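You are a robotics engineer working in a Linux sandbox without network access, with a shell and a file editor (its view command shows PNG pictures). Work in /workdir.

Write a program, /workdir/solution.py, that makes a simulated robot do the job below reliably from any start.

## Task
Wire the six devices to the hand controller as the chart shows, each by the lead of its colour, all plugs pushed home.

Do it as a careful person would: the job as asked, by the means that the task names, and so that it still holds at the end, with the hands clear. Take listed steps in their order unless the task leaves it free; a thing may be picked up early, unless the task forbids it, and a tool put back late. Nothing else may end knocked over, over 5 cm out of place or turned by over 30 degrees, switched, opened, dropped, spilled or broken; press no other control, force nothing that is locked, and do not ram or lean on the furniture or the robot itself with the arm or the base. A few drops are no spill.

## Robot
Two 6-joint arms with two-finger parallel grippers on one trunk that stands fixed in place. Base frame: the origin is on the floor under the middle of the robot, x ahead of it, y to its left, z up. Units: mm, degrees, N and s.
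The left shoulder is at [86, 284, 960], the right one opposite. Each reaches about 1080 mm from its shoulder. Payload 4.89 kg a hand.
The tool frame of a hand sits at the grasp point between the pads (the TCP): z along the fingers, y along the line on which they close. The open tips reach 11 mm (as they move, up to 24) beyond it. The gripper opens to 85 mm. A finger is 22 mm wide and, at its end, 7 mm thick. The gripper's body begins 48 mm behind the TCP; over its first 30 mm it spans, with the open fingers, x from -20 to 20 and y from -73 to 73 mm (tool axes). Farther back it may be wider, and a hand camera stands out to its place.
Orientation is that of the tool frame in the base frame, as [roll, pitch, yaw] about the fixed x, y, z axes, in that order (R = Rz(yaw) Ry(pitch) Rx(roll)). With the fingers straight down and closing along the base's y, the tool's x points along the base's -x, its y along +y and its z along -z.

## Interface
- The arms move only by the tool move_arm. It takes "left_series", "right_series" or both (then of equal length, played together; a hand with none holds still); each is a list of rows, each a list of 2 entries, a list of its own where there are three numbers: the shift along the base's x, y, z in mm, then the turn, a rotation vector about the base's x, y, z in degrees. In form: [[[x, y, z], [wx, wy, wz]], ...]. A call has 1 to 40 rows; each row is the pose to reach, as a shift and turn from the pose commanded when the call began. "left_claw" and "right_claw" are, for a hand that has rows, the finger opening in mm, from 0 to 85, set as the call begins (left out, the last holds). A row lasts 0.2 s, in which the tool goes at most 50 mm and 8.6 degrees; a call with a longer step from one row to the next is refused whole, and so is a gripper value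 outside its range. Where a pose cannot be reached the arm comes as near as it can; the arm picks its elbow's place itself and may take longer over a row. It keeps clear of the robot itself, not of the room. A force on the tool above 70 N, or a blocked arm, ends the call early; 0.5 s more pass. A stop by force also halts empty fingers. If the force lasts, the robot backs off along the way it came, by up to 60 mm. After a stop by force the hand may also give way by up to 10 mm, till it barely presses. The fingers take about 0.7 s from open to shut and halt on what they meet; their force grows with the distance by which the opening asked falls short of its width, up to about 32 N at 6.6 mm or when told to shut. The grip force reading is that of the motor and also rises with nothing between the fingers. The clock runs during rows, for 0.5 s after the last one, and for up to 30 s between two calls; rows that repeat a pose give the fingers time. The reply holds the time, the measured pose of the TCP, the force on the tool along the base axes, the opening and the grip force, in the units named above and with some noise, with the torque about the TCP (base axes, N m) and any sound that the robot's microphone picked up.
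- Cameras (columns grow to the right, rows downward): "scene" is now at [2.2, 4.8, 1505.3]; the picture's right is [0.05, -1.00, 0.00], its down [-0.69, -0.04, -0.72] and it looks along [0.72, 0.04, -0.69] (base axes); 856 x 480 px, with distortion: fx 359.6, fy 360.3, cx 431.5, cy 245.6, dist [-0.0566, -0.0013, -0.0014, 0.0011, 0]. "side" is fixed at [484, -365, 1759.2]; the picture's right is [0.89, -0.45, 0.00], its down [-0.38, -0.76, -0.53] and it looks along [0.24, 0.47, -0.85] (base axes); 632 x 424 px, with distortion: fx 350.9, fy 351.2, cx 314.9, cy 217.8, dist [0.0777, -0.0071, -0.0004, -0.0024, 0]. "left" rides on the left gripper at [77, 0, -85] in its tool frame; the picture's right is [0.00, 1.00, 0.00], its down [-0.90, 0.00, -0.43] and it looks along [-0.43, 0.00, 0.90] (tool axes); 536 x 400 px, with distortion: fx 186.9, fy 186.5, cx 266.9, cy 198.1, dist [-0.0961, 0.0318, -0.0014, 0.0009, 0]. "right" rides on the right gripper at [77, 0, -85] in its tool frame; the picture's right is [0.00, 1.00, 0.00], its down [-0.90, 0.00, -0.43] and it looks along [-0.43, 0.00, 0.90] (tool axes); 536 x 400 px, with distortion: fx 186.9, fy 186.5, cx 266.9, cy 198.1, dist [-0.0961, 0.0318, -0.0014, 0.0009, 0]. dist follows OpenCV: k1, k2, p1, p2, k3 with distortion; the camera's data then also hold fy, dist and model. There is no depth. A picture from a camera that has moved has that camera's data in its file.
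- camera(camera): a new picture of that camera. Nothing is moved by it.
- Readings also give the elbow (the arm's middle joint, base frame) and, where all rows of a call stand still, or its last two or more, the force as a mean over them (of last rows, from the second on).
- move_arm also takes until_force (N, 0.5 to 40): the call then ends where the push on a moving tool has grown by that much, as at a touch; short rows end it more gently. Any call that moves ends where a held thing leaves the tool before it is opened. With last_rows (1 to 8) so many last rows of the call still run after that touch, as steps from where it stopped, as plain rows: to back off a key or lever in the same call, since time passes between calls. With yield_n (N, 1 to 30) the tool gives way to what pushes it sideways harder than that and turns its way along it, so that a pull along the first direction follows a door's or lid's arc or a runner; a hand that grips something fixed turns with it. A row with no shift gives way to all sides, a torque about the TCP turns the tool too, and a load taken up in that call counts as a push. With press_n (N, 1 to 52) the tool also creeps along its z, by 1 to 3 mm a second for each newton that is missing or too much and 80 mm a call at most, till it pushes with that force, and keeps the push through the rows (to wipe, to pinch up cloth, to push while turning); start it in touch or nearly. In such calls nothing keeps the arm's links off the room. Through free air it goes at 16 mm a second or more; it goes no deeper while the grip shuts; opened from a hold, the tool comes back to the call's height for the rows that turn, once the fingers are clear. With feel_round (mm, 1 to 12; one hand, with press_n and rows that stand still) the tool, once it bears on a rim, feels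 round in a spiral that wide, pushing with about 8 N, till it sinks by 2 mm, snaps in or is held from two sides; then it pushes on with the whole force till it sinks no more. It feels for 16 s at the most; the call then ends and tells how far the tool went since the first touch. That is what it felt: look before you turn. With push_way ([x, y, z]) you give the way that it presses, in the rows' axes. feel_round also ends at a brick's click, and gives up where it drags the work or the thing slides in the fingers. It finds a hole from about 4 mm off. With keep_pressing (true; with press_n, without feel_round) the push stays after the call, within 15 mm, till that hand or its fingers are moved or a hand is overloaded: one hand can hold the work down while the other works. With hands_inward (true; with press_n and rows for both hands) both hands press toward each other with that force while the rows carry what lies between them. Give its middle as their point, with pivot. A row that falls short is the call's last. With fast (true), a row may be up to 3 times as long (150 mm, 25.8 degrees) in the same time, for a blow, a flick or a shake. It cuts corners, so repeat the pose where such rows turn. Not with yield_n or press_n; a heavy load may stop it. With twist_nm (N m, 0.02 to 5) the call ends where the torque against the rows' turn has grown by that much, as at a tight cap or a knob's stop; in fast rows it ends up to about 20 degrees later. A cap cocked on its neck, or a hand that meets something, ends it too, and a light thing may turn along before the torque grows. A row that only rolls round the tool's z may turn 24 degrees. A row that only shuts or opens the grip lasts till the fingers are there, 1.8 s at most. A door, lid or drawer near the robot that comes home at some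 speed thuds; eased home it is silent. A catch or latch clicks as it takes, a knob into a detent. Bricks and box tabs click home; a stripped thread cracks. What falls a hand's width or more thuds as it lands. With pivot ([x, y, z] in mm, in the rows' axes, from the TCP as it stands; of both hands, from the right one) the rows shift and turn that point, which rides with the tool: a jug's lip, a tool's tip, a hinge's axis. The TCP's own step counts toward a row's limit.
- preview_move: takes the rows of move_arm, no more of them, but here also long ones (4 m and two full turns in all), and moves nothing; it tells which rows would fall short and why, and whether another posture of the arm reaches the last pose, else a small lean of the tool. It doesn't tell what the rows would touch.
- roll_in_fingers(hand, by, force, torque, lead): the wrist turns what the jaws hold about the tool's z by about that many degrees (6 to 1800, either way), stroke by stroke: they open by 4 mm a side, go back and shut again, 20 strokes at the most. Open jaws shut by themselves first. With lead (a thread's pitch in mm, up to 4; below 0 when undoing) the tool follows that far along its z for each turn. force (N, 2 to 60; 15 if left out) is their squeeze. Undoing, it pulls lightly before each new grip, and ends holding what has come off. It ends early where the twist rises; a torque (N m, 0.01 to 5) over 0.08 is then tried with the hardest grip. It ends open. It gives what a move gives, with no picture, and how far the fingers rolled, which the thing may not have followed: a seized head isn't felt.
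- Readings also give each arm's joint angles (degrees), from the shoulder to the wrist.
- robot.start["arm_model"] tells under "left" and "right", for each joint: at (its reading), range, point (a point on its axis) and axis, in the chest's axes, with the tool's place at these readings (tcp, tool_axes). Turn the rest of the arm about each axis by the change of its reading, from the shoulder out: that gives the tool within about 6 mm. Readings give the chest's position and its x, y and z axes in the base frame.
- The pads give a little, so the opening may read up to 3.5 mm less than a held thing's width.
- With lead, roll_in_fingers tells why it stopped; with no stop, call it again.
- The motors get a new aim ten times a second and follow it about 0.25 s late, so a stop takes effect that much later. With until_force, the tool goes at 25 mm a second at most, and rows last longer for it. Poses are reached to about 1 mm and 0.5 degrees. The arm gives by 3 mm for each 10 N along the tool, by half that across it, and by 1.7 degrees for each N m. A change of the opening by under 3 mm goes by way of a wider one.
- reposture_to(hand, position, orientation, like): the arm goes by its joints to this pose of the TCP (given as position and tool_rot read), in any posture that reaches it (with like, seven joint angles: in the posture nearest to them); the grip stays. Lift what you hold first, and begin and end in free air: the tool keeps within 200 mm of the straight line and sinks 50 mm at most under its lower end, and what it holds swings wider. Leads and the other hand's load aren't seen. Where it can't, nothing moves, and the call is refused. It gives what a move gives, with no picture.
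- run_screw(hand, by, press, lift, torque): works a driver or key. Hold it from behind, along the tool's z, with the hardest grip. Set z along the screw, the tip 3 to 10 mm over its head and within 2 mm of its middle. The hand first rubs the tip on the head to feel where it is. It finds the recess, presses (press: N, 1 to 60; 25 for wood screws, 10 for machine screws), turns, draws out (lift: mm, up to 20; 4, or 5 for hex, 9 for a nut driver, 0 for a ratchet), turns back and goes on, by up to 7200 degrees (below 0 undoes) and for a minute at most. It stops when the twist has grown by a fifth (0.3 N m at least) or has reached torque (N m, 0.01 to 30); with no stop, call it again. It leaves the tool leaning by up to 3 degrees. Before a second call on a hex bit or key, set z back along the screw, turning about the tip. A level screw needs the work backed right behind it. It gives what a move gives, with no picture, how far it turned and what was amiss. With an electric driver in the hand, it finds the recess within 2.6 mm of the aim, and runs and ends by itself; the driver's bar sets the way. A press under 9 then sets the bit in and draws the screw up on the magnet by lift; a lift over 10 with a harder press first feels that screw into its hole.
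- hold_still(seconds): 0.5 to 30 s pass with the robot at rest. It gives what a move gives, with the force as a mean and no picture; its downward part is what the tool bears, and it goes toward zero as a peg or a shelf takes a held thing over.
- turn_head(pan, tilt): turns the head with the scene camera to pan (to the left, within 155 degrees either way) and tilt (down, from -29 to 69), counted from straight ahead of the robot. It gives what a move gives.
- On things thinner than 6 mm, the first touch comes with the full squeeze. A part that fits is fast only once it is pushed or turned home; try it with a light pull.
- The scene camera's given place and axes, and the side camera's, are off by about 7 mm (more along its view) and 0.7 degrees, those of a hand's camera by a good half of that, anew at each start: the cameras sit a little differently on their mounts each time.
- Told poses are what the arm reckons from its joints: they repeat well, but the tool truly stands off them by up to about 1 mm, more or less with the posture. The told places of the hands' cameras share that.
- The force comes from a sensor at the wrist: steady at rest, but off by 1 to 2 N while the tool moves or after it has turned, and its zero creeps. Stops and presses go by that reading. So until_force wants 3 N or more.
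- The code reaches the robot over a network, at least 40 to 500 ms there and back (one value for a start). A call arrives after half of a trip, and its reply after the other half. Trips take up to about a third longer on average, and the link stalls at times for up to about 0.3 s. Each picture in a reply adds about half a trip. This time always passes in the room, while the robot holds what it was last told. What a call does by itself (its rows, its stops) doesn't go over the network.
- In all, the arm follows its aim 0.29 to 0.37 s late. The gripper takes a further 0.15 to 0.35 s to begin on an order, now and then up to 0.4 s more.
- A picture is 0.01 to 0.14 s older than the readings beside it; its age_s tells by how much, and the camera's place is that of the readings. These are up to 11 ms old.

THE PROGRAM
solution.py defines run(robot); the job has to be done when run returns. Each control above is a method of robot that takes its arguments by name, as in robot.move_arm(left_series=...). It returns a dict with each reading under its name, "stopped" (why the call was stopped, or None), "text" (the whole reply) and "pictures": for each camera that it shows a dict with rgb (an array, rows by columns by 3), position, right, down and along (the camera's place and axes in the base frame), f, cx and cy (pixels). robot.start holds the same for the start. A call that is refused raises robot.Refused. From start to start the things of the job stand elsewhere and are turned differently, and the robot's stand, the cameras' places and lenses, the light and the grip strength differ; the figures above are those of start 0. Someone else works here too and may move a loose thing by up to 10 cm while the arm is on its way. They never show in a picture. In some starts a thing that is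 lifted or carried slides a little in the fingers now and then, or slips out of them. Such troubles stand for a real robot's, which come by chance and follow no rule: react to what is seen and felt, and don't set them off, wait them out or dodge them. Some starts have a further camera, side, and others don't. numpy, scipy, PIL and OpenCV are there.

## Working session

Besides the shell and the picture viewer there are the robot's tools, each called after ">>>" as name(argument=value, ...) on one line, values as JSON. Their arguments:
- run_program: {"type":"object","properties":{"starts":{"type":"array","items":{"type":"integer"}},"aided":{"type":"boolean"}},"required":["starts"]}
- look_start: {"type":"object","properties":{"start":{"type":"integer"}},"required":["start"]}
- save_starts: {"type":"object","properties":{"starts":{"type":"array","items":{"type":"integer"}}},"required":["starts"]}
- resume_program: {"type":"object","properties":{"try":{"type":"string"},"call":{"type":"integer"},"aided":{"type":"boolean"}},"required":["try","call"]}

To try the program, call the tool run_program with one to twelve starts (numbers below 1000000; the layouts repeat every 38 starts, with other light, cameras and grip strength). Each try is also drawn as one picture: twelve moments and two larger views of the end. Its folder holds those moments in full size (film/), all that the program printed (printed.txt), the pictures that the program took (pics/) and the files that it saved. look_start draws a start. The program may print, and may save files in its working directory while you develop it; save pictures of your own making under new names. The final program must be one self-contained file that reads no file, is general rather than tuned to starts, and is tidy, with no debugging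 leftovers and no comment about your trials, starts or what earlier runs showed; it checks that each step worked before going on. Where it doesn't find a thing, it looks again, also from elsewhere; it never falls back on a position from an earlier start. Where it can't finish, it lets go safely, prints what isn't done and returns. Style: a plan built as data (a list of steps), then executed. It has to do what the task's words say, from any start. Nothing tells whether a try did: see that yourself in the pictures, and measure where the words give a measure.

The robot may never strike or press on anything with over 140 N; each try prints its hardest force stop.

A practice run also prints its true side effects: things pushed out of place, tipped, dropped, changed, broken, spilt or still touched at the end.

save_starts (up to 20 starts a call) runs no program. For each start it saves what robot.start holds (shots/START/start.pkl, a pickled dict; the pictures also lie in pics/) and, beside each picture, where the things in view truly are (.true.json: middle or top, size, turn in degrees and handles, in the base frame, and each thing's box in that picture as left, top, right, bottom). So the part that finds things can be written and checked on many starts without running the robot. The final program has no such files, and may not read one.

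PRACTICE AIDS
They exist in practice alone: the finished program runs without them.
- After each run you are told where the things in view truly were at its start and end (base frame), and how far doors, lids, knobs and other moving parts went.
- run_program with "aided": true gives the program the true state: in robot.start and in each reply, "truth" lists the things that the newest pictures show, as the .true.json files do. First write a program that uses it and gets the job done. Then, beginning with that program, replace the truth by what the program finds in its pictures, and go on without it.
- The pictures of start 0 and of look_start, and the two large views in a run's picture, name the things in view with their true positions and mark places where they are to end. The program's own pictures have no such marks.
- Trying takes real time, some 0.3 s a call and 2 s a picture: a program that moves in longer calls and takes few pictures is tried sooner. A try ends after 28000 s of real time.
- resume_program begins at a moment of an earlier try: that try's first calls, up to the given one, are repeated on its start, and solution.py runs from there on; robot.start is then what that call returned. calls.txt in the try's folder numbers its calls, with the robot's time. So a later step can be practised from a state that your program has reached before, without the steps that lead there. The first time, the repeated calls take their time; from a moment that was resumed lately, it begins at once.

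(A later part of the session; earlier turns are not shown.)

```bash
cd /workdir && cat src/a_model.py src/b_view.py
```

```text
"""Wire six devices to the hand controller, each by the lead of its colour.

Lengths are in mm, angles in degrees, forces in N. All planning is done in the rig's frame:
origin on the table under the middle of the controller's front, x into the sockets, y to the
left, z up.
"""
import functools
import itertools
import re
from dataclasses import dataclass, replace

import cv2
import numpy as np
from scipy.optimize import least_squares, minimize
from scipy.spatial.transform import Rotation

# ---------------------------------------------------------------- the job and its parts

# The wiring chart: lead colour -> (controller port, device).
CHART = {
    "yellow": ("LIGHT", "RING LIGHT"),
    "blue": ("FORCE", "FORCE SENSOR"),
    "white": ("PALM", "PALM CAMERA"),
    "black": ("WRIST", "WRIST CAMERA"),
    "green": ("TOUCH", "TOUCH READER"),
    "red": ("POWER", "POWER SUPPLY"),
}

# Middles of the labelled sockets' mouths.
SOCKETS = {name: np.array(place, float) for name, place in {
    "FORCE": (0, 115, 32), "WRIST": (0, 69, 32), "LIGHT": (0, 23, 32),
    "POWER": (0, -23, 32), "PALM": (0, -69, 32), "TOUCH": (0, -115, 32),
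    "RING LIGHT": (64, 190, 85), "FORCE SENSOR": (64, 114, 85), "PALM CAMERA": (64, 38, 85),
    "WRIST CAMERA": (64, -38, 85), "TOUCH READER": (64, -114, 85), "POWER SUPPLY": (64, -190, 85),
}.items()}
COLOUR_OF = {socket: colour for colour, pair in CHART.items() for socket in pair}


@dataclass(frozen=True)
class Shape:
    """A plug's body (width, height), its metal tip's length and the hole that it goes into."""
    width: float
    height: float
    tip: float
    hole: tuple


SHAPES = {
    "yellow": Shape(12, 12, 14, (4.3, 4.3)), "green": Shape(12, 12, 14, (4.3, 4.3)),
    "white": Shape(17, 11, 9, (13, 5.5)), "black": Shape(17, 11, 9, (13, 5.5)),
    "blue": Shape(16, 14, 13, (13, 9)), "red": Shape(13, 13, 11, (6.3, 6.3)),
}
BODY, RELIEF = 30.0, 10.0       # lengths of a plug's body and of the sleeve behind it
CABLE = 350.0                   # usable length of cable between two plugs
TABLE_HEIGHT = 740.0            # nominal; refined from the sockets' heights
TABLE = ((-195, 300), (-640, 640), (-20, 40))

# The rig as boxes (x range, y range, z range).
BOARD = ((-4, 182), (-231, 231), (0, 12))
CONTROLLER = ((0, 57), (-143, 143), (12, 56))
STEP = ((58, 182), (-231, 231), (0, 61))
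DEVICES = ((64, 150), (-224, 224), (61, 130))
DEVICE_TOPS = ((72, 140), (-60, 218), (130, 148))
RIG = (BOARD, CONTROLLER, STEP, DEVICES, DEVICE_TOPS)
SEATED_PLUGS = (((-40, 0), (-123, 123), (25, 39)), ((24, 64), (-197, 197), (78, 92)))

X, Y, Z = np.eye(3)
SIDE = {"left": 1, "right": -1}


class Setback(Exception):
    """A step did not go as planned; the message says how."""


def turn(yaw=0.0, pitch=0.0):
    """Rotation that lifts the x axis by pitch and then swings it by yaw."""
    a, b = np.radians([yaw, pitch])
    ca, sa, cb, sb = np.cos(a), np.sin(a), np.cos(b), np.sin(b)
    return np.array([[ca * cb, -sa, -ca * sb], [sa * cb, ca, -sa * sb], [sb, 0, cb]])


def wrap(angle):
    return (angle + 180.0) % 360.0 - 180.0


def distance(a, b):
    """The distance between two places as seen from above."""
    return float(np.linalg.norm(np.subtract(a[:2], b[:2])))


def corners(box):
    return np.array(list(itertools.product(*box)), float)


def box_distance(points, box):
    low, high = np.array(box, float).T
    return np.linalg.norm(np.maximum(np.maximum(low - points, points - high), 0), axis=-1)


def rig_distance(points):
    return np.min([box_distance(points, box) for box in RIG], axis=0)


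@dataclass(frozen=True)
class Frame:
    """Where the rig's frame stands in the robot's base frame."""
    origin: np.ndarray
    yaw: float

    @property
    def axes(self):
        return turn(self.yaw)

    def to_base(self, points):
        return np.asarray(points, float) @ self.axes.T + self.origin

    def from_base(self, points):
        return (np.asarray(points, float) - self.origin) @ self.axes

    def shifted(self, x, y, yaw, z=0.0):
        return Frame(self.origin + (x, y, z), self.yaw + yaw)


# ---------------------------------------------------------------- pictures

class View:
    """A picture with its camera placed in the rig's frame.

    mount is the camera's error on its mount: a shift and a rotation vector in its own axes.
    """

    def __init__(self, picture, frame, mount=(0,) * 6):
        self.picture = picture
        self.rgb = np.asarray(picture["rgb"])
        axes = np.array([picture["right"], picture["down"], picture["along"]], float).T
        self.eye = frame.from_base(np.asarray(picture["position"]) + axes @ mount[:3])
        self.axes = frame.axes.T @ axes @ Rotation.from_rotvec(mount[3:], degrees=True).as_matrix()
        self.focal = np.array([picture["f"], picture.get("fy", picture["f"])], float)
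        self.centre = np.array([picture["cx"], picture["cy"]], float)
        self.dist = np.array(picture.get("dist", (0,) * 5), float)

    def project(self, points):
        local = (np.asarray(points, float) - self.eye) @ self.axes
        depth = np.maximum(local[..., 2], 1e-3)
        x, y = np.clip(local[..., 0] / depth, -2.2, 2.2), np.clip(local[..., 1] / depth, -2.2, 2.2)
        k1, k2, p1, p2, k3 = self.dist
        r = x * x + y * y
        gain = 1 + r * (k1 + r * (k2 + r * k3))
        bent = np.stack([x * gain + 2 * p1 * x * y + p2 * (r + 2 * x * x),
                         y * gain + p1 * (r + 2 * y * y) + 2 * p2 * x * y], axis=-1)
        return bent * self.focal + self.centre

    def sample(self, image, points):
        """The image's values at a grid of points in space; zero outside the picture."""
        pixels = self.project(points).astype(np.float32)
        return cv2.remap(image, pixels[..., 0], pixels[..., 1], cv2.INTER_LINEAR)

    def outline(self, points):
        """Mask (0 to 1) of the convex body with these corners."""
        mask = np.zeros(self.rgb.shape[:2], np.uint8)
        hull = cv2.convexHull(np.round(self.project(points) * 16).astype(np.int32))
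        cv2.fillConvexPoly(mask, hull, 255, cv2.LINE_AA, 4)
        return mask.astype(np.float32) / 255


def grid(xs, ys, zs):
    """Points of a plane: one of the three coordinates is a single number."""
    return np.squeeze(np.stack(np.meshgrid(xs, ys, zs, indexing="ij"), axis=-1)).astype(float)


def ramp(values, low, high):
    return np.clip((values - low) / (high - low), 0, 1).astype(np.float32)


def search(cost, start, steps, rounds=300):
    """Downhill search for the least cost from start, with first steps of these sizes."""
    start = np.asarray(start, float)
    options = dict(initial_simplex=np.vstack([start, start + np.diag(steps)]),
                   xatol=0.03, fatol=1e-3, maxfev=rounds)
    return minimize(cost, start, method="Nelder-Mead", options=options)


# ---------------------------------------------------------------- finding the rig

def blueness(view, table):
    """How surely each pixel is the controller's blue, given points that show bare table."""
    rgb = view.rgb.astype(np.float32) + 3
    seen = view.sample(rgb, table).reshape(-1, 3)
    relative = np.log(rgb / np.median(seen[seen.min(axis=1) > 0], axis=0))
    return ramp(relative[..., 2] - relative[..., 0], 0.15, 0.40)


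def fit_controller(picture, frame, blue, free=1.0):
    """Shift the frame until the controller's outline covers the blue; also the share covered."""
    def cost(shift):
        return -(View(picture, frame.shifted(*shift)).outline(corners(CONTROLLER)) * (blue - 0.4) * free).sum()

    frame = frame.shifted(*search(cost, (0, 0, 0), (12, 12, 2)).x)
    mask = View(picture, frame).outline(corners(CONTROLLER)) * free
    return frame, (mask * blue).sum() / max(mask.sum(), 1)


def spot_rig(picture):
    """The rig's rough frame from a wide picture of the table, or None."""
    table = Frame(np.array([0, 0, TABLE_HEIGHT]), 0.0)
    view = View(picture, table)
    blue = blueness(view, grid(np.arange(650, 1000, 10), np.arange(-400, 400, 10), 0))
    plane = grid(np.arange(550, 1150, 4), np.arange(-550, 550, 4), 40)
    flat = view.sample(blue, plane)
    score = cv2.boxFilter(flat, -1, (70, 20)) - cv2.boxFilter(flat, -1, (100, 40))
    x, y, _ = plane[np.unravel_index(score.argmax(), score.shape)]
    frame, covered = fit_controller(picture, table.shifted(x - 30, y, 0), blue)
    return frame if covered > 0.6 else None


def find_hole(view, socket, reach):
    """Where a socket's hole shows on its face within reach of its place, or None."""
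    step = 0.25
    width, height = SHAPES[COLOUR_OF[socket]].hole
    half = np.array([width, height]) / 2 + 3
    ys, zs = (np.arange(-h, h + step / 2, step) for h in half)
    if width == height:
        inside = np.hypot(ys[:, None], zs) <= width / 2
    else:
        inside = (abs(ys[:, None]) <= width / 2) & (abs(zs) <= height / 2)
    pixel = np.linalg.norm(view.eye - SOCKETS[socket]) / view.focal[0]
    pattern = cv2.GaussianBlur(1 - inside.astype(np.float32), (0, 0), 0.6 * pixel / step)
    ys, zs = (np.arange(-h - reach, h + reach + step / 2, step) for h in half)
    face = view.sample(view.rgb.astype(np.float32).mean(axis=2), SOCKETS[socket] + grid(0, ys, zs))
    match = cv2.matchTemplate(face, pattern, cv2.TM_CCOEFF_NORMED)
    i, j = np.unravel_index(match.argmax(), match.shape)
    if match[i, j] < 0.85 or not (0 < i < match.shape[0] - 1 and 0 < j < match.shape[1] - 1):
        return None
    return SOCKETS[socket] + (0, ys[i] + half[0], zs[j] + half[1])


def adjust(pictures, frame, mount, reach):
    """Fit the rig's frame and a hand camera's mount to the holes that its pictures show."""
    sightings = []
    for picture in pictures:
        view = View(picture, frame, mount)
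        holes = {name: find_hole(view, name, reach) for name in SOCKETS}
        names = [name for name in holes if holes[name] is not None]
        if names:
            sightings.append((picture, np.array([SOCKETS[name] for name in names]),
                              view.project([holes[name] for name in names])))
    count = sum(len(places) for _, places, _ in sightings)
    if count < 3 * len(pictures):
        raise Setback("too few sockets are seen")

    def misfit(v):
        errors = [(View(picture, frame.shifted(*v[:4]), v[4:]).project(places) - pixels).ravel()
                  for picture, places, pixels in sightings]
        height = frame.origin[2] + v[3] - TABLE_HEIGHT
        return np.concatenate(errors + [v[4:7] / 12, v[7:] / 1.5, [height / 3]])

    fit = least_squares(misfit, np.r_[np.zeros(4), mount], loss="soft_l1", f_scale=0.4)
    if np.median(abs(fit.fun)) > 1.5:
        raise Setback("the sockets are not where the rig's shape puts them")
    return frame.shifted(*fit.x[:4]), fit.x[4:]
```

```bash
cd /workdir && cat src/c_sight.py src/d_arm.py
```

```text
# ---------------------------------------------------------------- finding the leads

# Colours of the leads, as multiples of the table's colour.
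TINTS = {"yellow": (1.37, 1.16, 0.38), "green": (0.46, 0.92, 0.55),
         "blue": (0.43, 0.79, 1.41), "red": (1.14, 0.43, 0.40)}

CELL = 3.0
MAP_X, MAP_Y = np.arange(-200, 310, CELL), np.arange(-660, 660, CELL)
MAP = grid(MAP_X, MAP_Y, 0)


def on_map(layer, points):
    """A map layer's values under these points."""
    points = np.asarray(points, float)
    i = np.clip(np.round((points[..., 0] - MAP_X[0]) / CELL), 0, len(MAP_X) - 1).astype(int)
    j = np.clip(np.round((points[..., 1] - MAP_Y[0]) / CELL), 0, len(MAP_Y) - 1).astype(int)
    return layer[i, j]


def finger_end(opening):
    """How far the fingertips reach beyond the TCP at this opening."""
    return np.sqrt(57.0 ** 2 - (opening / 2 - 5) ** 2) - 32.8


def gripper_parts(opening, margin=0.0):
    """The gripper as convex pieces, each a set of corners in the tool's frame."""
    inner, end, m = opening / 2, finger_end(opening), margin
    parts = [corners(((-20 - m, 20 + m), (-40, 40), (-85, -48 + m))),
             corners(((-38, 38), (-38, 38), (-142, -72)))]
    for side in (1, -1):
        flip = np.array([1, side, 1])
        tip = corners(((-11 - m, 11 + m), (inner - m, inner + 7.5 + m), (end - 4, end + m)))
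        root = corners(((-14 - m, 14 + m), (inner - m, inner + 15 + m), (end - 38, end - 36)))
        joint = corners(((-20 - m, 20 + m), (inner + 1 - m, inner + 29 + m), (end - 56, end - 42)))
        knuckle = corners(((-20 - m, 20 + m), (8, 73 + m), (-75, -55)))
        parts += [np.vstack(pair) * flip for pair in ((tip, root), (root, joint), (joint, knuckle))]
    return parts


def unhidden(view, hand, opening):
    """Mask of the part of a hand camera's picture that its own gripper leaves free."""
    return 1 - np.max([view.outline(part @ hand.axes.T + hand.tcp) for part in gripper_parts(opening, 1.5)], axis=0)


@dataclass(frozen=True)
class Plug:
    """A plug: the middle of its body and the way its tip points."""
    colour: str
    centre: np.ndarray
    yaw: float
    score: float = 0.0
    on_edge: bool = False       # standing on its narrow side

    @property
    def shape(self):
        shape = SHAPES[self.colour]
        return replace(shape, width=shape.height, height=shape.width) if self.on_edge else shape

    def rolled(self):
        """The plug a quarter turn about its length further, lying on the table."""
        return replace(self, centre=np.r_[self.centre[:2], self.shape.width / 2], on_edge=not self.on_edge)

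    def flat(self):
        return self.rolled() if self.on_edge else self

    def is_like(self, other):
        return distance(self.centre, other.centre) < 8 and abs(wrap(self.yaw - other.yaw)) < 30

    def along(self, length):
        return self.centre + length * turn(self.yaw)[:, 0]

    @property
    def tail(self):
        return self.along(-BODY / 2 - RELIEF)

    def parts(self):
        """Corners of the convex pieces that show the lead's colour."""
        w, h = self.shape.width / 2, self.shape.height / 2
        if self.colour == "white":      # only its lit top stands out from the table
            body = corners(((-BODY / 2, BODY / 2), (-w, w), (h - 1.5, h)))
        else:
            body = corners(((-BODY / 2, BODY / 2), (-w, w), (-h + 0.5, h - 0.5)))
        ring = np.array([(0, 1, 0), (0, 0, 1), (0, -1, 0), (0, 0, -1)])
        sleeve = np.vstack([3.8 * ring - X * BODY / 2, 2.2 * ring - X * (BODY / 2 + RELIEF + 4)])
        return [part @ turn(self.yaw).T + self.centre for part in (body, sleeve)]


def distinct(plugs):
    """The plugs, best first, without those that are poorer readings of a better one."""
    kept = []
    for plug in sorted(plugs, key=lambda plug: -plug.score):
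        if all(distance(plug.along(a), other.along(b)) > 9 for other in kept for a in (-8, 8) for b in (-16, -4, 8)):
            kept.append(plug)
    return kept


class Sight:
    """A hand camera's picture, sorted into the leads' colours."""

    def __init__(self, view, hand, opening):
        self.view = view
        self.free = unhidden(view, hand, opening)
        grown = np.array([(-3, 3)] * 3)
        self.free *= 1 - np.max([view.outline(self.edges(box + grown)) for box in RIG + SEATED_PLUGS], axis=0)
        rgb = cv2.GaussianBlur(view.rgb.astype(np.float32), (0, 0), 0.5) + 2
        table = grid(np.arange(-180, 300, 4), np.arange(-600, 600, 4), 0)
        shown = (view.sample(self.free, table) > 0.99) & self.ahead(table)
        sample = view.sample(rgb, table)[shown] if shown.sum() > 100 else rgb[self.free > 0.99]
        rgb /= np.median(sample, axis=0)
        grey = rgb.mean(axis=2)
        chroma = rgb / grey[..., None] - 1
        strength = np.linalg.norm(chroma, axis=2)
        light = grey / self.lighting(grey, self.free * (strength < 0.12))
        self.colours = {"white": ramp(light, 1.06, 1.2) * ramp(strength, 0.16, 0.1),
                        "black": ramp(light, 0.62, 0.4) * ramp(strength, 0.36, 0.22)}
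        for colour, tint in TINTS.items():
            own = np.array(tint, np.float32) / np.mean(tint) - 1
            share = chroma @ own / (own @ own)
            agreement = share * np.linalg.norm(own) / (strength + 1e-6)
            self.colours[colour] = ramp(share, 0.2, 0.65) * ramp(agreement, 0.84, 0.93) * ramp(light, 0.12, 0.2)
        self.colours = {colour: image * self.free for colour, image in self.colours.items()}

    @staticmethod
    def edges(box):
        """A box's corners and points along its edges, which the lens bends."""
        return grid(box[0], np.linspace(*box[1], 9), box[2]).reshape(-1, 3)

    @staticmethod
    def lighting(grey, bare):
        """The brightness that the bare table would have at each pixel."""
        size = grey.shape[::-1]
        small, bare = (cv2.resize(a.astype(np.float32), None, fx=0.25, fy=0.25, interpolation=cv2.INTER_AREA)
                       for a in (grey, bare))
        bare = (bare > 0.9).astype(np.float32)
        level = np.ones_like(small)
        for spread, tolerance in ((16, 0.5), (8, 0.25), (4, 0.12)):
            weight = bare * (abs(np.log(small / level)) < tolerance)
            level = ((cv2.GaussianBlur(small * weight, (0, 0), spread) + 0.02 * level)
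                     / (cv2.GaussianBlur(weight, (0, 0), spread) + 0.02))
        return cv2.resize(level, size)

    def ahead(self, points):
        offsets = points - self.view.eye
        return offsets @ self.view.axes[:, 2] > 0.45 * np.linalg.norm(offsets, axis=-1)

    def shows(self, points):
        return bool(self.view.sample(self.free, [points]).min() > 0.9)

    def room(self, colours):
        """For each cell of the map, how far it is to a lead of these colours or to a part not seen."""
        points = MAP + Z * 3
        clear = (self.view.sample(self.free, points) > 0.99) & self.ahead(points)
        for colour in colours:
            clear &= self.view.sample(cv2.dilate(self.colours[colour], np.ones((2, 2))), points) < 0.5
        return cv2.distanceTransform(clear.astype(np.uint8), cv2.DIST_L2, 3) * CELL

    def crowding(self, centre, yaw, width, colours):
        """The share of the fingers' room on both sides of a thing that leads of these colours take."""
        across = np.arange(3, 16) + width / 2
        beside = grid(np.arange(-14, 12), np.r_[-across, across], 0) @ turn(yaw).T + (*centre[:2], 3)
        return float(np.mean(np.any([self.view.sample(self.colours[colour], beside) > 0.7 for colour in colours], axis=0)))

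    def cable(self, plug):
        """Places along the cable behind a plug, each with the cable's heading there."""
        place, yaw = np.r_[plug.tail[:2], 3.5], plug.yaw
        swings = np.arange(-30, 31, 3)
        for _ in range(20):
            fan = [[place - step * turn(yaw + swing)[:, 0] for step in (6, 9, 12, 15)] for swing in swings]
            support = self.view.sample(self.colours[plug.colour], fan).mean(axis=1)
            if support.max() < 0.35:
                return
            yaw += np.average(swings, weights=np.maximum(support - 0.7 * support.max(), 0))
            place = place - 6 * turn(yaw)[:, 0]
            yield place, yaw

    def plugs(self, colour, around=None, radius=25.0):
        """The plugs of this colour that lie on the table, best first."""
        level = SHAPES[colour].height / 2
        points = MAP + Z * (level + 2)
        usable = self.ahead(points) & (np.linalg.norm(points - self.view.eye, axis=-1) < 480)
        if around is not None:
            usable &= np.linalg.norm(points[..., :2] - around[:2], axis=-1) < radius
        flat = self.view.sample(self.colours[colour], points) * usable
        blobs = cv2.GaussianBlur(flat, (0, 0), 1.5) * (cv2.blur(flat, (17, 17)) < 0.5)
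        peaks = np.argwhere((blobs > 0.45) & (blobs >= cv2.dilate(blobs, np.ones((5, 5)))))
        found = []
        for i, j in sorted(peaks, key=lambda peak: -blobs[tuple(peak)])[:10]:
            centre = np.r_[points[i, j, :2], level]
            patch = Patch(self, colour, centre)
            guess = min((Plug(colour, centre, yaw) for yaw in range(-180, 180, 15)), key=patch.cost)
            found += patch.readings(guess) + patch.readings(replace(guess, yaw=guess.yaw + 180))
        found = [plug for plug in found if plug.score > 0.55 and self.shows([plug.tail, plug.along(10)])]
        return [plug.flat() for plug in distinct(found)]


class Patch:
    """The part of a sight round one place, against which a plug's pose is judged."""

    def __init__(self, sight, colour, centre):
        self.sight, self.view = sight, sight.view
        pixels = self.view.project(centre + corners(((-36, 36), (-36, 36), (-8, 8))))
        size = np.array(sight.free.shape[::-1])
        (left, top), (right, bottom) = (np.clip(edge, 0, size).astype(int)
                                        for edge in (pixels.min(axis=0) - 2, pixels.max(axis=0) + 3))
        window = np.s_[top:bottom, left:right]
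        self.colour, self.free = sight.colours[colour][window].ravel(), sight.free[window].ravel()
        self.pixels = np.mgrid[window][::-1].reshape(2, -1).T.astype(np.float32)
        self.scale = self.view.focal[0] / np.linalg.norm(centre - self.view.eye)

    def outside(self, plug):
        """For each of the plug's pieces, how many pixels outside its outline each pixel lies."""
        distances = []
        for part in plug.parts():
            hull = cv2.convexHull(self.view.project(part).astype(np.float32))[:, 0]
            edges = np.roll(hull, -1, axis=0) - hull
            normals = edges[:, ::-1] * np.float32([1, -1]) / (np.linalg.norm(edges, axis=1, keepdims=True) + 1e-6)
            distances.append((normals @ self.pixels.T - np.sum(normals * hull, axis=1)[:, None]).max(axis=0))
        return distances

    def cost(self, plug):
        """Least where the plug's outline covers its colour and follows that colour's edges."""
        gap = np.minimum(*self.outside(plug))
        rim = np.clip(gap / 0.8, -1, 1) * ramp(abs(gap), 1 + 2.5 * self.scale, 1)
        weights = ramp(gap, 0.8, -0.8) - 2 * rim
        return float(weights @ (self.free * (0.5 - self.colour))) / self.scale ** 2

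    def score(self, plug):
        """Near 1 where the body, sleeve and cable show the colour and their surroundings don't."""
        body, sleeve = self.outside(plug)
        gap = np.minimum(body, sleeve) / self.scale

        def mean(region, default):
            weight = region * self.free
            return float(weight @ self.colour / weight.sum()) if weight.sum() > 0.6 * max(region.sum(), 3) else default

        cable = len(list(itertools.islice(self.sight.cable(plug), 4))) / 4
        return (0.75 * mean(body < 0, 0) + 0.15 * mean((sleeve < 0) & (body > 0), 0.3) + 0.1 * cable
                - mean((gap > 2) & (gap < 6), 0.1))

    def fit(self, guess):
        """Refine a plug's place and heading."""
        def plug_at(v):
            return replace(guess, centre=guess.centre + (v[0], v[1], 0), yaw=wrap(guess.yaw + v[2]))

        plug = plug_at(search(lambda v: self.cost(plug_at(v)), (0, 0, 0), (3, 3, 10), 120).x)
        return replace(plug, score=self.score(plug))

    def readings(self, guess):
        """The fit of a plug and, where that looks different, of the same plug rolled onto its next side."""
        fit = self.fit(guess)
        if abs(fit.shape.width - fit.shape.height) < 4 or fit.score < 0.25:
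            return [fit]
        return [replace(plug, score=plug.score - 0.05 * plug.on_edge) for plug in (fit, self.fit(fit.rolled()))]


# ---------------------------------------------------------------- the arms

FINGER_REACH = 23.5             # from the TCP to the tips of nearly shut fingers
FINGERS_DOWN = np.diag([-1.0, 1.0, -1.0])
CAMERA_BODY = ((38, 100), (-22, 22), (-115, -70))
HIGH = 175.0                    # fingertips at this height pass over the rig


@dataclass(frozen=True)
class Pose:
    """A hand's pose: the point between its fingertips, its heading, its forward lean and its tilt to the right."""
    tip: np.ndarray
    yaw: float = 0.0
    lean: float = 0.0
    tilt: float = 0.0

    @property
    def angles(self):
        return np.array([self.yaw, self.lean, self.tilt])

    @property
    def axes(self):
        return Rotation.from_euler("ZXY", (self.yaw, self.tilt, -self.lean), degrees=True).as_matrix() @ FINGERS_DOWN

    @property
    def tcp(self):
        return self.tip - FINGER_REACH * self.axes[:, 2]

    def moved(self, shift):
        return replace(self, tip=self.tip + shift)

    def at_height(self, z):
        return self.moved(Z * (z - self.tip[2]))

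    def toward(self, other, share):
        return Pose(self.tip + share * (other.tip - self.tip), *(self.angles + share * (other.angles - self.angles)))

    def rig_gap(self, opening):
        """The least distance between the hand and the rig."""
        return rig_distance(hand_points(round(opening)) @ self.axes.T + self.tcp).min()


def pose(x, y, z, yaw=0.0, lean=0.0):
    return Pose(np.array([x, y, z], float), yaw, lean)


@functools.lru_cache
def hand_points(opening):
    """Points all over the gripper and its camera, in the tool's frame."""
    return np.vstack([np.linspace(a, b, 5) for part in gripper_parts(opening) + [corners(CAMERA_BODY)]
                      for a, b in itertools.combinations(part, 2)])


class Link:
    """The robot's controls, with a record of the plugs' sounds: a snap going home, a pop coming out."""

    def __init__(self, robot):
        self.robot, self.sounds = robot, []

    def call(self, control, **arguments):
        try:
            reply = getattr(self.robot, control)(**arguments)
        except self.robot.Refused as refusal:
            raise Setback(f"{control} was refused: {refusal}") from refusal
        for line in re.findall(r"^heard.*", reply["text"], re.MULTILINE):
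            self.sounds += re.findall(r"snap|pop", line)
        return reply

    def picture(self, camera):
        return self.call("camera", camera=camera)["pictures"][camera]


class Arm:
    """One arm, moved through poses in the rig's frame."""

    def __init__(self, link, name):
        self.link, self.name, self.side = link, name, SIDE[name]
        self.frame = Frame(Z * TABLE_HEIGHT, 0.0)
        self.mount = np.zeros(6)
        self.reply = link.robot.start
        self.shoulder = np.add(self.reply["arm_model"][name]["point"][0], self.reply["chest position"])
        self.commanded = self.measured()

    def measured(self):
        """The TCP's place and the tool's axes in the base frame."""
        rot = Rotation.from_euler("xyz", self.reply[self.name + "_tool_rot"], degrees=True)
        return np.array(self.reply[self.name + "_position"], float), rot.as_matrix()

    def as_pose(self, place, axes):
        axes = self.frame.axes.T @ axes
        yaw, tilt, back = Rotation.from_matrix(axes @ FINGERS_DOWN).as_euler("ZXY", degrees=True)
        return Pose(self.frame.from_base(place) + FINGER_REACH * axes[:, 2], yaw, -back, tilt)

    @property
    def aim(self):
        return self.as_pose(*self.commanded)

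    @property
    def pose(self):
        return self.as_pose(*self.measured())

    @property
    def force(self):
        return self.frame.axes.T @ self.reply[self.name + "_contact_force"]

    @property
    def opening(self):
        return self.reply[self.name + "_gripper_width"]

    @property
    def holding(self):
        return self.reply[self.name + "_finger_force"] > 10 and self.opening > 2

    def spare_reach(self, target):
        """How much farther the arm could stretch at this pose (negative: out of reach)."""
        axes = self.frame.axes @ target.axes
        wrist = self.frame.to_base(target.tcp) - 242 * axes[:, 2] - self.shoulder
        swing = np.arctan2(wrist[1], wrist[0]) + self.side * np.arcsin(min(134 / np.hypot(*wrist[:2]), 1))
        ahead, across = turn(np.degrees(swing)).T[:2]
        link = np.cross(axes[:, 2], across)
        end = wrist - 100 * link / np.linalg.norm(link)
        return 817 - np.hypot(end @ ahead, end[2])

    def can_take(self, target, opening, margin=0.0):
        """Whether the arm reaches this pose, with the hand clear of the rig."""
        return (abs(target.yaw) <= 125 - margin and self.spare_reach(target) > 12 + margin
                and target.rig_gap(opening) > 2 + margin)

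    def nearest(self, target):
        """The pose, drawn toward the shoulder as far as needed to reach it."""
        inward = (self.frame.from_base(self.shoulder) - target.tip) * (1, 1, 0)
        while self.spare_reach(target) < 8:
            target = target.moved(4 * inward / np.linalg.norm(inward))
        return target

    def go(self, *targets, claw=None, step=40.0, settle=1, slack=15.0, **options):
        """Move through the targets in straight lines; returns why it was stopped, if it was."""
        path, last = [], self.aim
        for target in targets:
            swing = abs(target.angles - last.angles).sum()
            count = int(max(np.linalg.norm(target.tip - last.tip) / step, swing / 7.0)) + 1
            path += [self.nearest(last.toward(target, k / count)) for k in range(1, count + 1)]
            last = target
        path += [self.nearest(last)] * settle
        if claw is not None:
            options[self.name + "_claw"] = float(claw)
        for first in range(0, len(path), 24):
            place, axes = self.commanded
            aims = [(self.frame.to_base(p.tcp), self.frame.axes @ p.axes) for p in path[first:first + 24]]
            rows = [[(p - place).tolist(), Rotation.from_matrix(r @ axes.T).as_rotvec(degrees=True).tolist()]
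                    for p, r in aims]
            self.reply = self.link.call("move_arm", **{self.name + "_series": rows}, **options)
            if self.reply["stopped"]:
                self.commanded = self.measured()
                return self.reply["stopped"]
            self.commanded = aims[-1]
            short = np.linalg.norm(self.measured()[0] - self.commanded[0])
            if short > 15:
                self.commanded = self.measured()
            if short > slack:
                return "it fell short of its aim"
        return None

    def move(self, *targets, **options):
        """Like go, for moves through free air."""
        stopped = self.go(*targets, **options)
        if stopped:
            raise Setback(f"the {self.name} hand was stopped: {stopped}")

    def travel(self, target, claw=None):
        """Take the empty hand up, over everything and down to the target."""
        here = self.aim
        if here.tip[2] < HIGH - 1:
            self.move(here.at_height(HIGH), settle=0)
        self.move(target.at_height(max(target.tip[2], HIGH)), target, claw=claw, settle=2)

    def park(self):
        place = self.frame.from_base((520, 390 * self.side, 1110))
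        self.travel(Pose(place, -self.frame.yaw), claw=85)

    def picture(self):
        return self.link.picture(self.name)

    def look(self):
        return Sight(View(self.picture(), self.frame, self.mount), self.pose, self.opening)
```

```bash
cd /workdir && cat src/e_grip.py src/y_dev.py src/z_base.py src/z_exp.py
```

```text
# ---------------------------------------------------------------- handling a plug

LANE, CARRY = -70.0, 110.0      # plugs are carried along this x, at this height
HANG = 450.0                    # from this height a lead hangs free
LANDING_X = -85.0               # a hanging lead is laid out along this line,
SPAN, WIDE_SPAN = 275.0, 330.0  # its plugs this far apart
HOVER = 65.0                    # fingertip height for the close look at a plug
SNAG = 7.0                      # a pull that means a cable is caught; a seated plug stands more


def seated_plug(socket):
    return Plug(COLOUR_OF[socket], SOCKETS[socket] - X * BODY / 2, 0.0)


@dataclass(frozen=True)
class Grip:
    """How a hand holds a plug: by its sides, leaning from its tail or, reversed, from its tip."""
    arm: Arm
    lean: float
    reverse: bool = False
    clearance: float = 1.5      # of the fingertips over the plug's underside
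    on_edge: bool = False       # the plug stood on its narrow side

    def pose_for(self, plug):
        rise = self.clearance + 11 * abs(np.sin(np.radians(self.lean))) - plug.shape.height / 2
        tip = plug.centre + turn(plug.yaw) @ (-1, 0, rise)
        return Pose(tip, wrap(plug.yaw + 180 * self.reverse), self.lean)

    def suits(self, plug, margin=0.0):
        return self.arm.can_take(self.pose_for(plug), plug.shape.width + 14, margin)

    def holds(self, colour):
        shape = SHAPES[colour]
        return self.arm.holding and self.arm.opening > (shape.height if self.on_edge else shape.width) - 2.5

    def examine(self, plug):
        """The plug's exact pose from a close picture, and that picture."""
        self.arm.travel(self.pose_for(plug).at_height(HOVER), claw=plug.shape.width + 14)
        sight = self.arm.look()
        fits = Patch(sight, plug.colour, plug.centre).readings(plug) + sight.plugs(plug.colour, around=plug.centre)
        fits = [replace(fit, score=fit.score + 0.15 * fit.is_like(plug)) for fit in fits]
        fits = [fit.flat() for fit in distinct(fits) if fit.score > 0.5]
        if not fits:
            raise Setback(f"the {plug.colour} plug is not where it was seen")
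        return min(fits, key=lambda fit: distance(fit.centre, plug.centre)), sight

    def close_on(self, plug):
        """Come down on the plug from over it and shut the fingers; returns the grip as it was made."""
        arm, hold = self.arm, self.pose_for(plug)
        arm.move(hold.at_height(arm.aim.tip[2]), hold.moved(Z * 25), step=25, settle=0)
        if arm.go(hold, step=4, settle=2, until_force=7) and arm.pose.tip[2] > hold.tip[2] + 1.5:
            raise Setback(f"something is in the way of the fingers at the {plug.colour} plug")
        arm.go(claw=0, settle=4)
        for on_edge, width in ((False, plug.shape.width), (True, plug.shape.height)):
            if abs(arm.opening - width) < 1.0:
                return replace(self, on_edge=on_edge)
        raise Setback(f"the grip on the {plug.colour} plug reads {arm.opening:.1f} mm")

    def take_along(self, plug, *targets, **options):
        """Move through free air with the plug, and make sure that it is still held."""
        self.arm.move(*targets, **options)
        if not self.holds(plug.colour):
            raise Setback(f"the {plug.colour} plug slipped out")

    def carry(self, plug):
        """Lift the held plug and take it round the rig's front to over this pose."""
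        here, there = self.arm.aim, self.pose_for(plug)
        if here.tip[2] < CARRY - 5:
            inward = Y * np.clip(there.tip[1] - here.tip[1], -25, 25) * (here.tip[0] < LANE + 30)
            self.take_along(plug, here.moved(Z * 15), here.moved(inward).at_height(CARRY), step=10,
                            settle=0, until_force=SNAG)
        route = []
        if here.tip[0] > LANE + 30:
            route.append(replace(here.toward(there, 0.4), tip=np.array([LANE, here.tip[1], CARRY])))
        if there.tip[0] > LANE:
            route.append(replace(there, tip=np.array([LANE, there.tip[1], CARRY])))
        self.take_along(plug, *route, there.at_height(CARRY), step=25)

    def hoist(self, goal, landing):
        """Lift the whole lead clear, then lay it out from the landing toward the held plug's goal."""
        here, side = self.arm.aim, np.sign(landing[1] - goal.centre[1])

        def over(spread, height):
            place = landing + (0, -side * spread, height)
            return self.pose_for(replace(goal, centre=place, yaw=-90.0 * side))

        top = replace(here, tip=np.array([min(here.tip[0], 60), here.tip[1], HANG]))
        front = replace(top.toward(over(0, HANG), 0.5), tip=np.array([LANE, here.tip[1], HANG]))
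        self.take_along(goal, here.moved(Z * 60), top, step=20, settle=0, slack=80, until_force=SNAG)
        self.take_along(goal, front, over(30, HANG), step=20, settle=3)
        self.take_along(goal, over(30, 370), over(100, 290), over(190, 180), step=15)

    def lay(self, plug):
        hold = self.pose_for(plug)
        self.carry(plug)
        self.arm.move(hold.moved(Z * 20), step=25, settle=0)
        self.arm.go(hold.moved(Z * 0.5), step=4, until_force=6)
        self.release()

    def tip_over(self, attempt):
        """Lay a plug that stands on edge flat: hold it by its top, tilt and let go. False if there is no room."""
        arm = self.arm
        high = arm.aim.at_height(14)
        tilted = [replace(high, tilt=tilt) for tilt in (50, -50) if arm.can_take(replace(high, tilt=tilt), 25)]
        if not tilted:
            return False
        low = sorted(tilted, key=lambda low: -low.rig_gap(25))[attempt % len(tilted)]
        arm.go(claw=arm.opening + 8, settle=3)
        arm.move(high, step=3)
        arm.go(claw=0, settle=3)
        arm.move(high.moved(Z * 25), low.moved(Z * 25), step=15, settle=2)
        arm.go(low, step=2, until_force=4)
        arm.go(arm.aim.moved(Z * 2), claw=arm.opening + 6, settle=4)
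        away = arm.aim.moved(-25 * low.axes[:, 2] * (1, 1, 0.3))
        arm.move(away, step=5, settle=0)
        arm.move(away.at_height(80), replace(away.at_height(110), tilt=0))
        return True

    def release(self):
        arm = self.arm
        arm.go(claw=arm.opening + 13, settle=3)
        arm.go(arm.aim.moved(-30 * arm.aim.axes[:, 2]), step=15, settle=0)

    def insert(self, socket, swerve=0.0):
        """Take the held plug to the socket, push it home and let go.

        With swerve it comes down that far to the left, and so sweeps aside a cable in the way.
        """
        arm, plug = self.arm, seated_plug(socket)
        home = self.pose_for(plug)
        gap = X * (plug.shape.tip + 7)
        self.carry(replace(plug, centre=plug.centre - gap + (-4, swerve, 0)))
        self.take_along(plug, home.moved((-4, swerve, 15) - gap), home.moved(-gap - X * 4), step=15)
        self.take_along(plug, home.moved(-gap), step=4, settle=2)
        before = len(arm.link.sounds)
        arm.go(home.moved(X * 12), step=2, until_force=17)
        if "snap" not in arm.link.sounds[before:]:
            arm.go(settle=2, press_n=18, feel_round=5, push_way=(arm.frame.axes @ X).tolist())
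        if "snap" not in arm.link.sounds[before:] or not self.is_fast():
            self.draw_out(socket)
            raise Setback(f"the plug did not go home in {socket}")
        self.release()

    def is_fast(self):
        """Whether the held plug stands a light pull; it is pushed home again afterwards."""
        arm, before = self.arm, len(self.arm.link.sounds)
        arm.go(settle=3)
        rest, place = arm.force[0], arm.aim
        arm.go(place.moved(-X * 2.5), settle=3)
        fast = arm.force[0] - rest > 1.5 and "pop" not in arm.link.sounds[before:]
        arm.go(place.moved(X * 8), step=2, until_force=12)
        return fast

    def draw_out(self, socket):
        """Pull the held plug straight out of the socket and clear of the rig."""
        arm, before = self.arm, len(self.arm.link.sounds)
        out = self.pose_for(seated_plug(socket)).moved(-X * 30)
        arm.go(arm.aim.moved(-X * 18), out, step=3)
        del arm.link.sounds[before:]


# ---- development logging (not part of the final program)
import pickle as _pk, traceback as _tb
_log = open("log.txt", "w")
_state = dict(n=0, clock=0, data=[])
def LOG(*a):
    print(f"[{_state['n']:03d} {_state['clock']:.0f}]", *a, file=_log, flush=True)
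def _f(v):
    if isinstance(v, Plug): return f"<{v.colour} {np.round(v.centre,1).tolist()} y{v.yaw:.0f} s{v.score:.2f}>"
    if isinstance(v, Pose): return f"<{np.round(v.tip,1).tolist()} y{v.yaw:.0f} l{v.lean:.0f}{' t%.0f' % v.tilt if abs(v.tilt) > 2 else ''}>"
    if isinstance(v, Grip): return f"<{v.arm.name} l{v.lean} c{v.clearance}{' rev' if v.reverse else ''}{' EDGE' if v.on_edge else ''}>"
    if isinstance(v, np.ndarray): return str(np.round(v, 1).tolist())
    if isinstance(v, (list, tuple)): return "[" + ", ".join(_f(x) for x in v[:4]) + "]"
    if isinstance(v, (Sight, Job)) or callable(v): return ""
    return str(v)
def _wrap(cls, name, quiet=False):
    fn = getattr(cls, name)
    def w(*a, **k):
        if not quiet: LOG(">", name, *[_f(x) for x in a])
        try: r = fn(*a, **k)
        except Setback as e:
            if not getattr(e, "logged", 0): LOG("!!", name, e); e.logged = 1
            raise
        if r is not None: LOG("<", name, _f(r))
        if name == "measure_rig":
            arm = a[0].arms[a[1]]; LOG("CAL", arm.name, [float(x) for x in (*arm.frame.origin, arm.frame.yaw, *arm.mount)])
        return r
    setattr(cls, name, w)
for _n in "measure_rig find let_go put_down drag unplug grip_seated".split(): _wrap(Job, _n)
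for _n in "best_spot empty_sockets advance inspect".split(): _wrap(Job, _n, True)
for _n in "examine close_on lay insert hoist draw_out tip_over".split(): _wrap(Grip, _n)
_wrap(Grip, "is_fast", True)
_go = Arm.go
def _go2(self, *t, **k):
    n = len(self.link.sounds); r = _go(self, *t, **k)
    heard = [l for l in self.reply["text"].splitlines() if l.startswith("heard")]
    if r or heard or self.link.sounds[n:] or self.pose.tip[2] < 100 and (k.get("step", 40) < 10 or "claw" in k or k.get("settle") == 3):
        LOG("   go", self.name[0], _f(self.pose), "F", _f(self.force), "w", self.opening, {a: b for a, b in k.items() if a in ("claw", "until_force", "feel_round")}, (r or "").split("): ")[-1][:24], *heard)
    if r and "short" in r: LOG(self.reply["text"])
    return r
Arm.go = _go2
def _pic2(self):
    reply = self.link.call("camera", camera=self.name)
    LOG("   pic", self.name, _f(self.pose), "w", self.opening)
    T = []
    for t in reply.get("truth") or []:
        if "plug" in t["name"]:
            c = t["name"].split()[0]; yaw = t["yaw"] + 90 - self.frame.yaw
            p = self.frame.from_base(t["centre"]) + turn(yaw)[:, 0] * (10 - SHAPES[c].tip) / 2
            T.append((c, p, wrap(yaw)))
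            if np.linalg.norm(p[:2] - self.pose.tip[:2]) < 30: LOG("      true", c, _f(p), round(wrap(yaw), 1))
    _state["data"].append((_state["n"], self.name, (self.pose.tip, self.pose.yaw, self.pose.lean), self.opening, T))
    return reply["pictures"][self.name]
Arm.picture = _pic2
class _Spy:
    def __init__(s, r): s._r = r
    def __getattr__(s, n):
        v = getattr(s._r, n)
        if n in ("start", "Refused"): return v
        def w(*a, **k):
            r = v(*a, **k); _state["n"] += 1
            if isinstance(r, dict): _state["clock"] = r.get("clock", _state["clock"])
            return r
        return w
_fill = Job.fill
class _Cap(Exception): pass
_CAP = [1500]
def _fill2(self, socket, attempt):
    todo = socket not in self.seated
    if todo and _state["clock"] > _CAP[0]:
        print("CAP; open:", [s for s in SOCKETS if s not in self.seated]); self.park(0); raise _Cap
    if todo: LOG("== fill", socket, attempt)
    try: return _fill(self, socket, attempt)
    finally:
        if todo and (attempt > 0 or socket not in self.seated): LOG("scene"); self.link.picture("scene")
Job.fill = _fill2
_print = print
_printed = []
def print(*a, **k):
    if "file" in k: return _print(*a, **k)
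    LOG("PRINT", *a); _printed.append(1)
    if len(_printed) < 5 or not ":" in str(a[0]) or "Not done" in str(a[0]): _print(*a)
_run = run
def run(robot):
    robot = _Spy(robot)
    try: _run(robot)
    except _Cap: pass
    except Exception:
        LOG(_tb.format_exc()); print(_tb.format_exc()[-600:])
    robot.camera(camera="scene")
    _pk.dump(_state["data"], open("data.pkl", "wb"))
    print("clock", _state["clock"], "calls", _state["n"])

def setup(robot, cal, seated=(), **seen):
    job = Job(robot)
    for h, v in cal.items():
        a = job.arms[h]; a.frame = Frame(np.array(v[:3]), v[3]); a.mount = np.array(v[4:])
    job.seated = set(seated)
    for c in CHART: job.side[c] = 1 if c in ("blue", "green", "white") else -1
    job.last_seen = {c: [np.array([*p, 0.])] for c, p in seen.items()}
    job.working = min(job.arms.values(), key=lambda a: a.pose.tip[2])
    return job
def show(a, tag):
    print(tag, _f(a.pose), "F", _f(a.force), "w", a.opening, (a.reply["stopped"] or "")[:60])

def setup(robot, cal, seated=(), **seen):
    job = Job(robot)
    for h, v in cal.items():
        a = job.arms[h]; a.frame = Frame(np.array(v[:3]), v[3]); a.mount = np.array(v[4:])
    job.seated = set(seated)
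    for c in CHART: job.side[c] = 1 if c in ("blue", "green", "white") else -1
    job.last_seen = {c: [np.array([*p, 0.])] for c, p in seen.items()}
    job.working = min(job.arms.values(), key=lambda a: a.pose.tip[2])
    return job
def show(a, tag):
    print(tag, _f(a.pose), "F", _f(a.force), "w", a.opening, (a.reply["stopped"] or "")[:60])
CAL = {"left": [839.1577187541155, 0.7614651875733409, 740.3386797951042, -0.07447893023681439, 2.01185152655096, 0.5407617986573041, 5.046753774435803, 0.0619213340510805, 0.2758953689954769, 0.31916199569760867], "right": [838.8228524215617, 0.1193026949151301, 740.8728550373764, -0.030320578611299335, -2.863228783141849, 0.19680513151064313, -3.164026448224428, -0.3079696463415299, -0.6025135708116932, -0.21105219391740104]}
def tip_over(grip, plug, way):
    arm = grip.arm
    high = arm.aim.moved(Z * 5)
    arm.go(claw=arm.opening + 8, settle=3); arm.move(high, step=3); arm.go(claw=0, settle=3); show(arm, "high")
    rolled = replace(high, tilt=50 * way)
    arm.move(high.moved(Z * 25), rolled.moved(Z * 25), step=15, settle=2); show(arm, "rolled"); arm.picture(); arm.link.picture("scene")
    arm.go(rolled, step=2, until_force=4); show(arm, "down"); arm.picture()
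    arm.go(arm.aim.moved(Z * 2), claw=arm.opening + 6, settle=4); show(arm, "open"); arm.picture()
    away = arm.aim.moved(-25 * arm.aim.axes[:, 2] * (1, 1, 0.3))
    arm.go(away, step=5); arm.picture()
    arm.move(replace(away.at_height(80)), replace(away.at_height(100), tilt=0))
def _run(robot):
    job = setup(robot, CAL, ORDER[:9], white=(-60, 390))
    plugs = job.find("white"); plug = plugs[0]
    grip = job.take(next(job.grips(plug)), plug); show(grip.arm, "took " + _f(grip))
    tip_over(grip, plug, 1)
    print(_f(job.find("white")))
```

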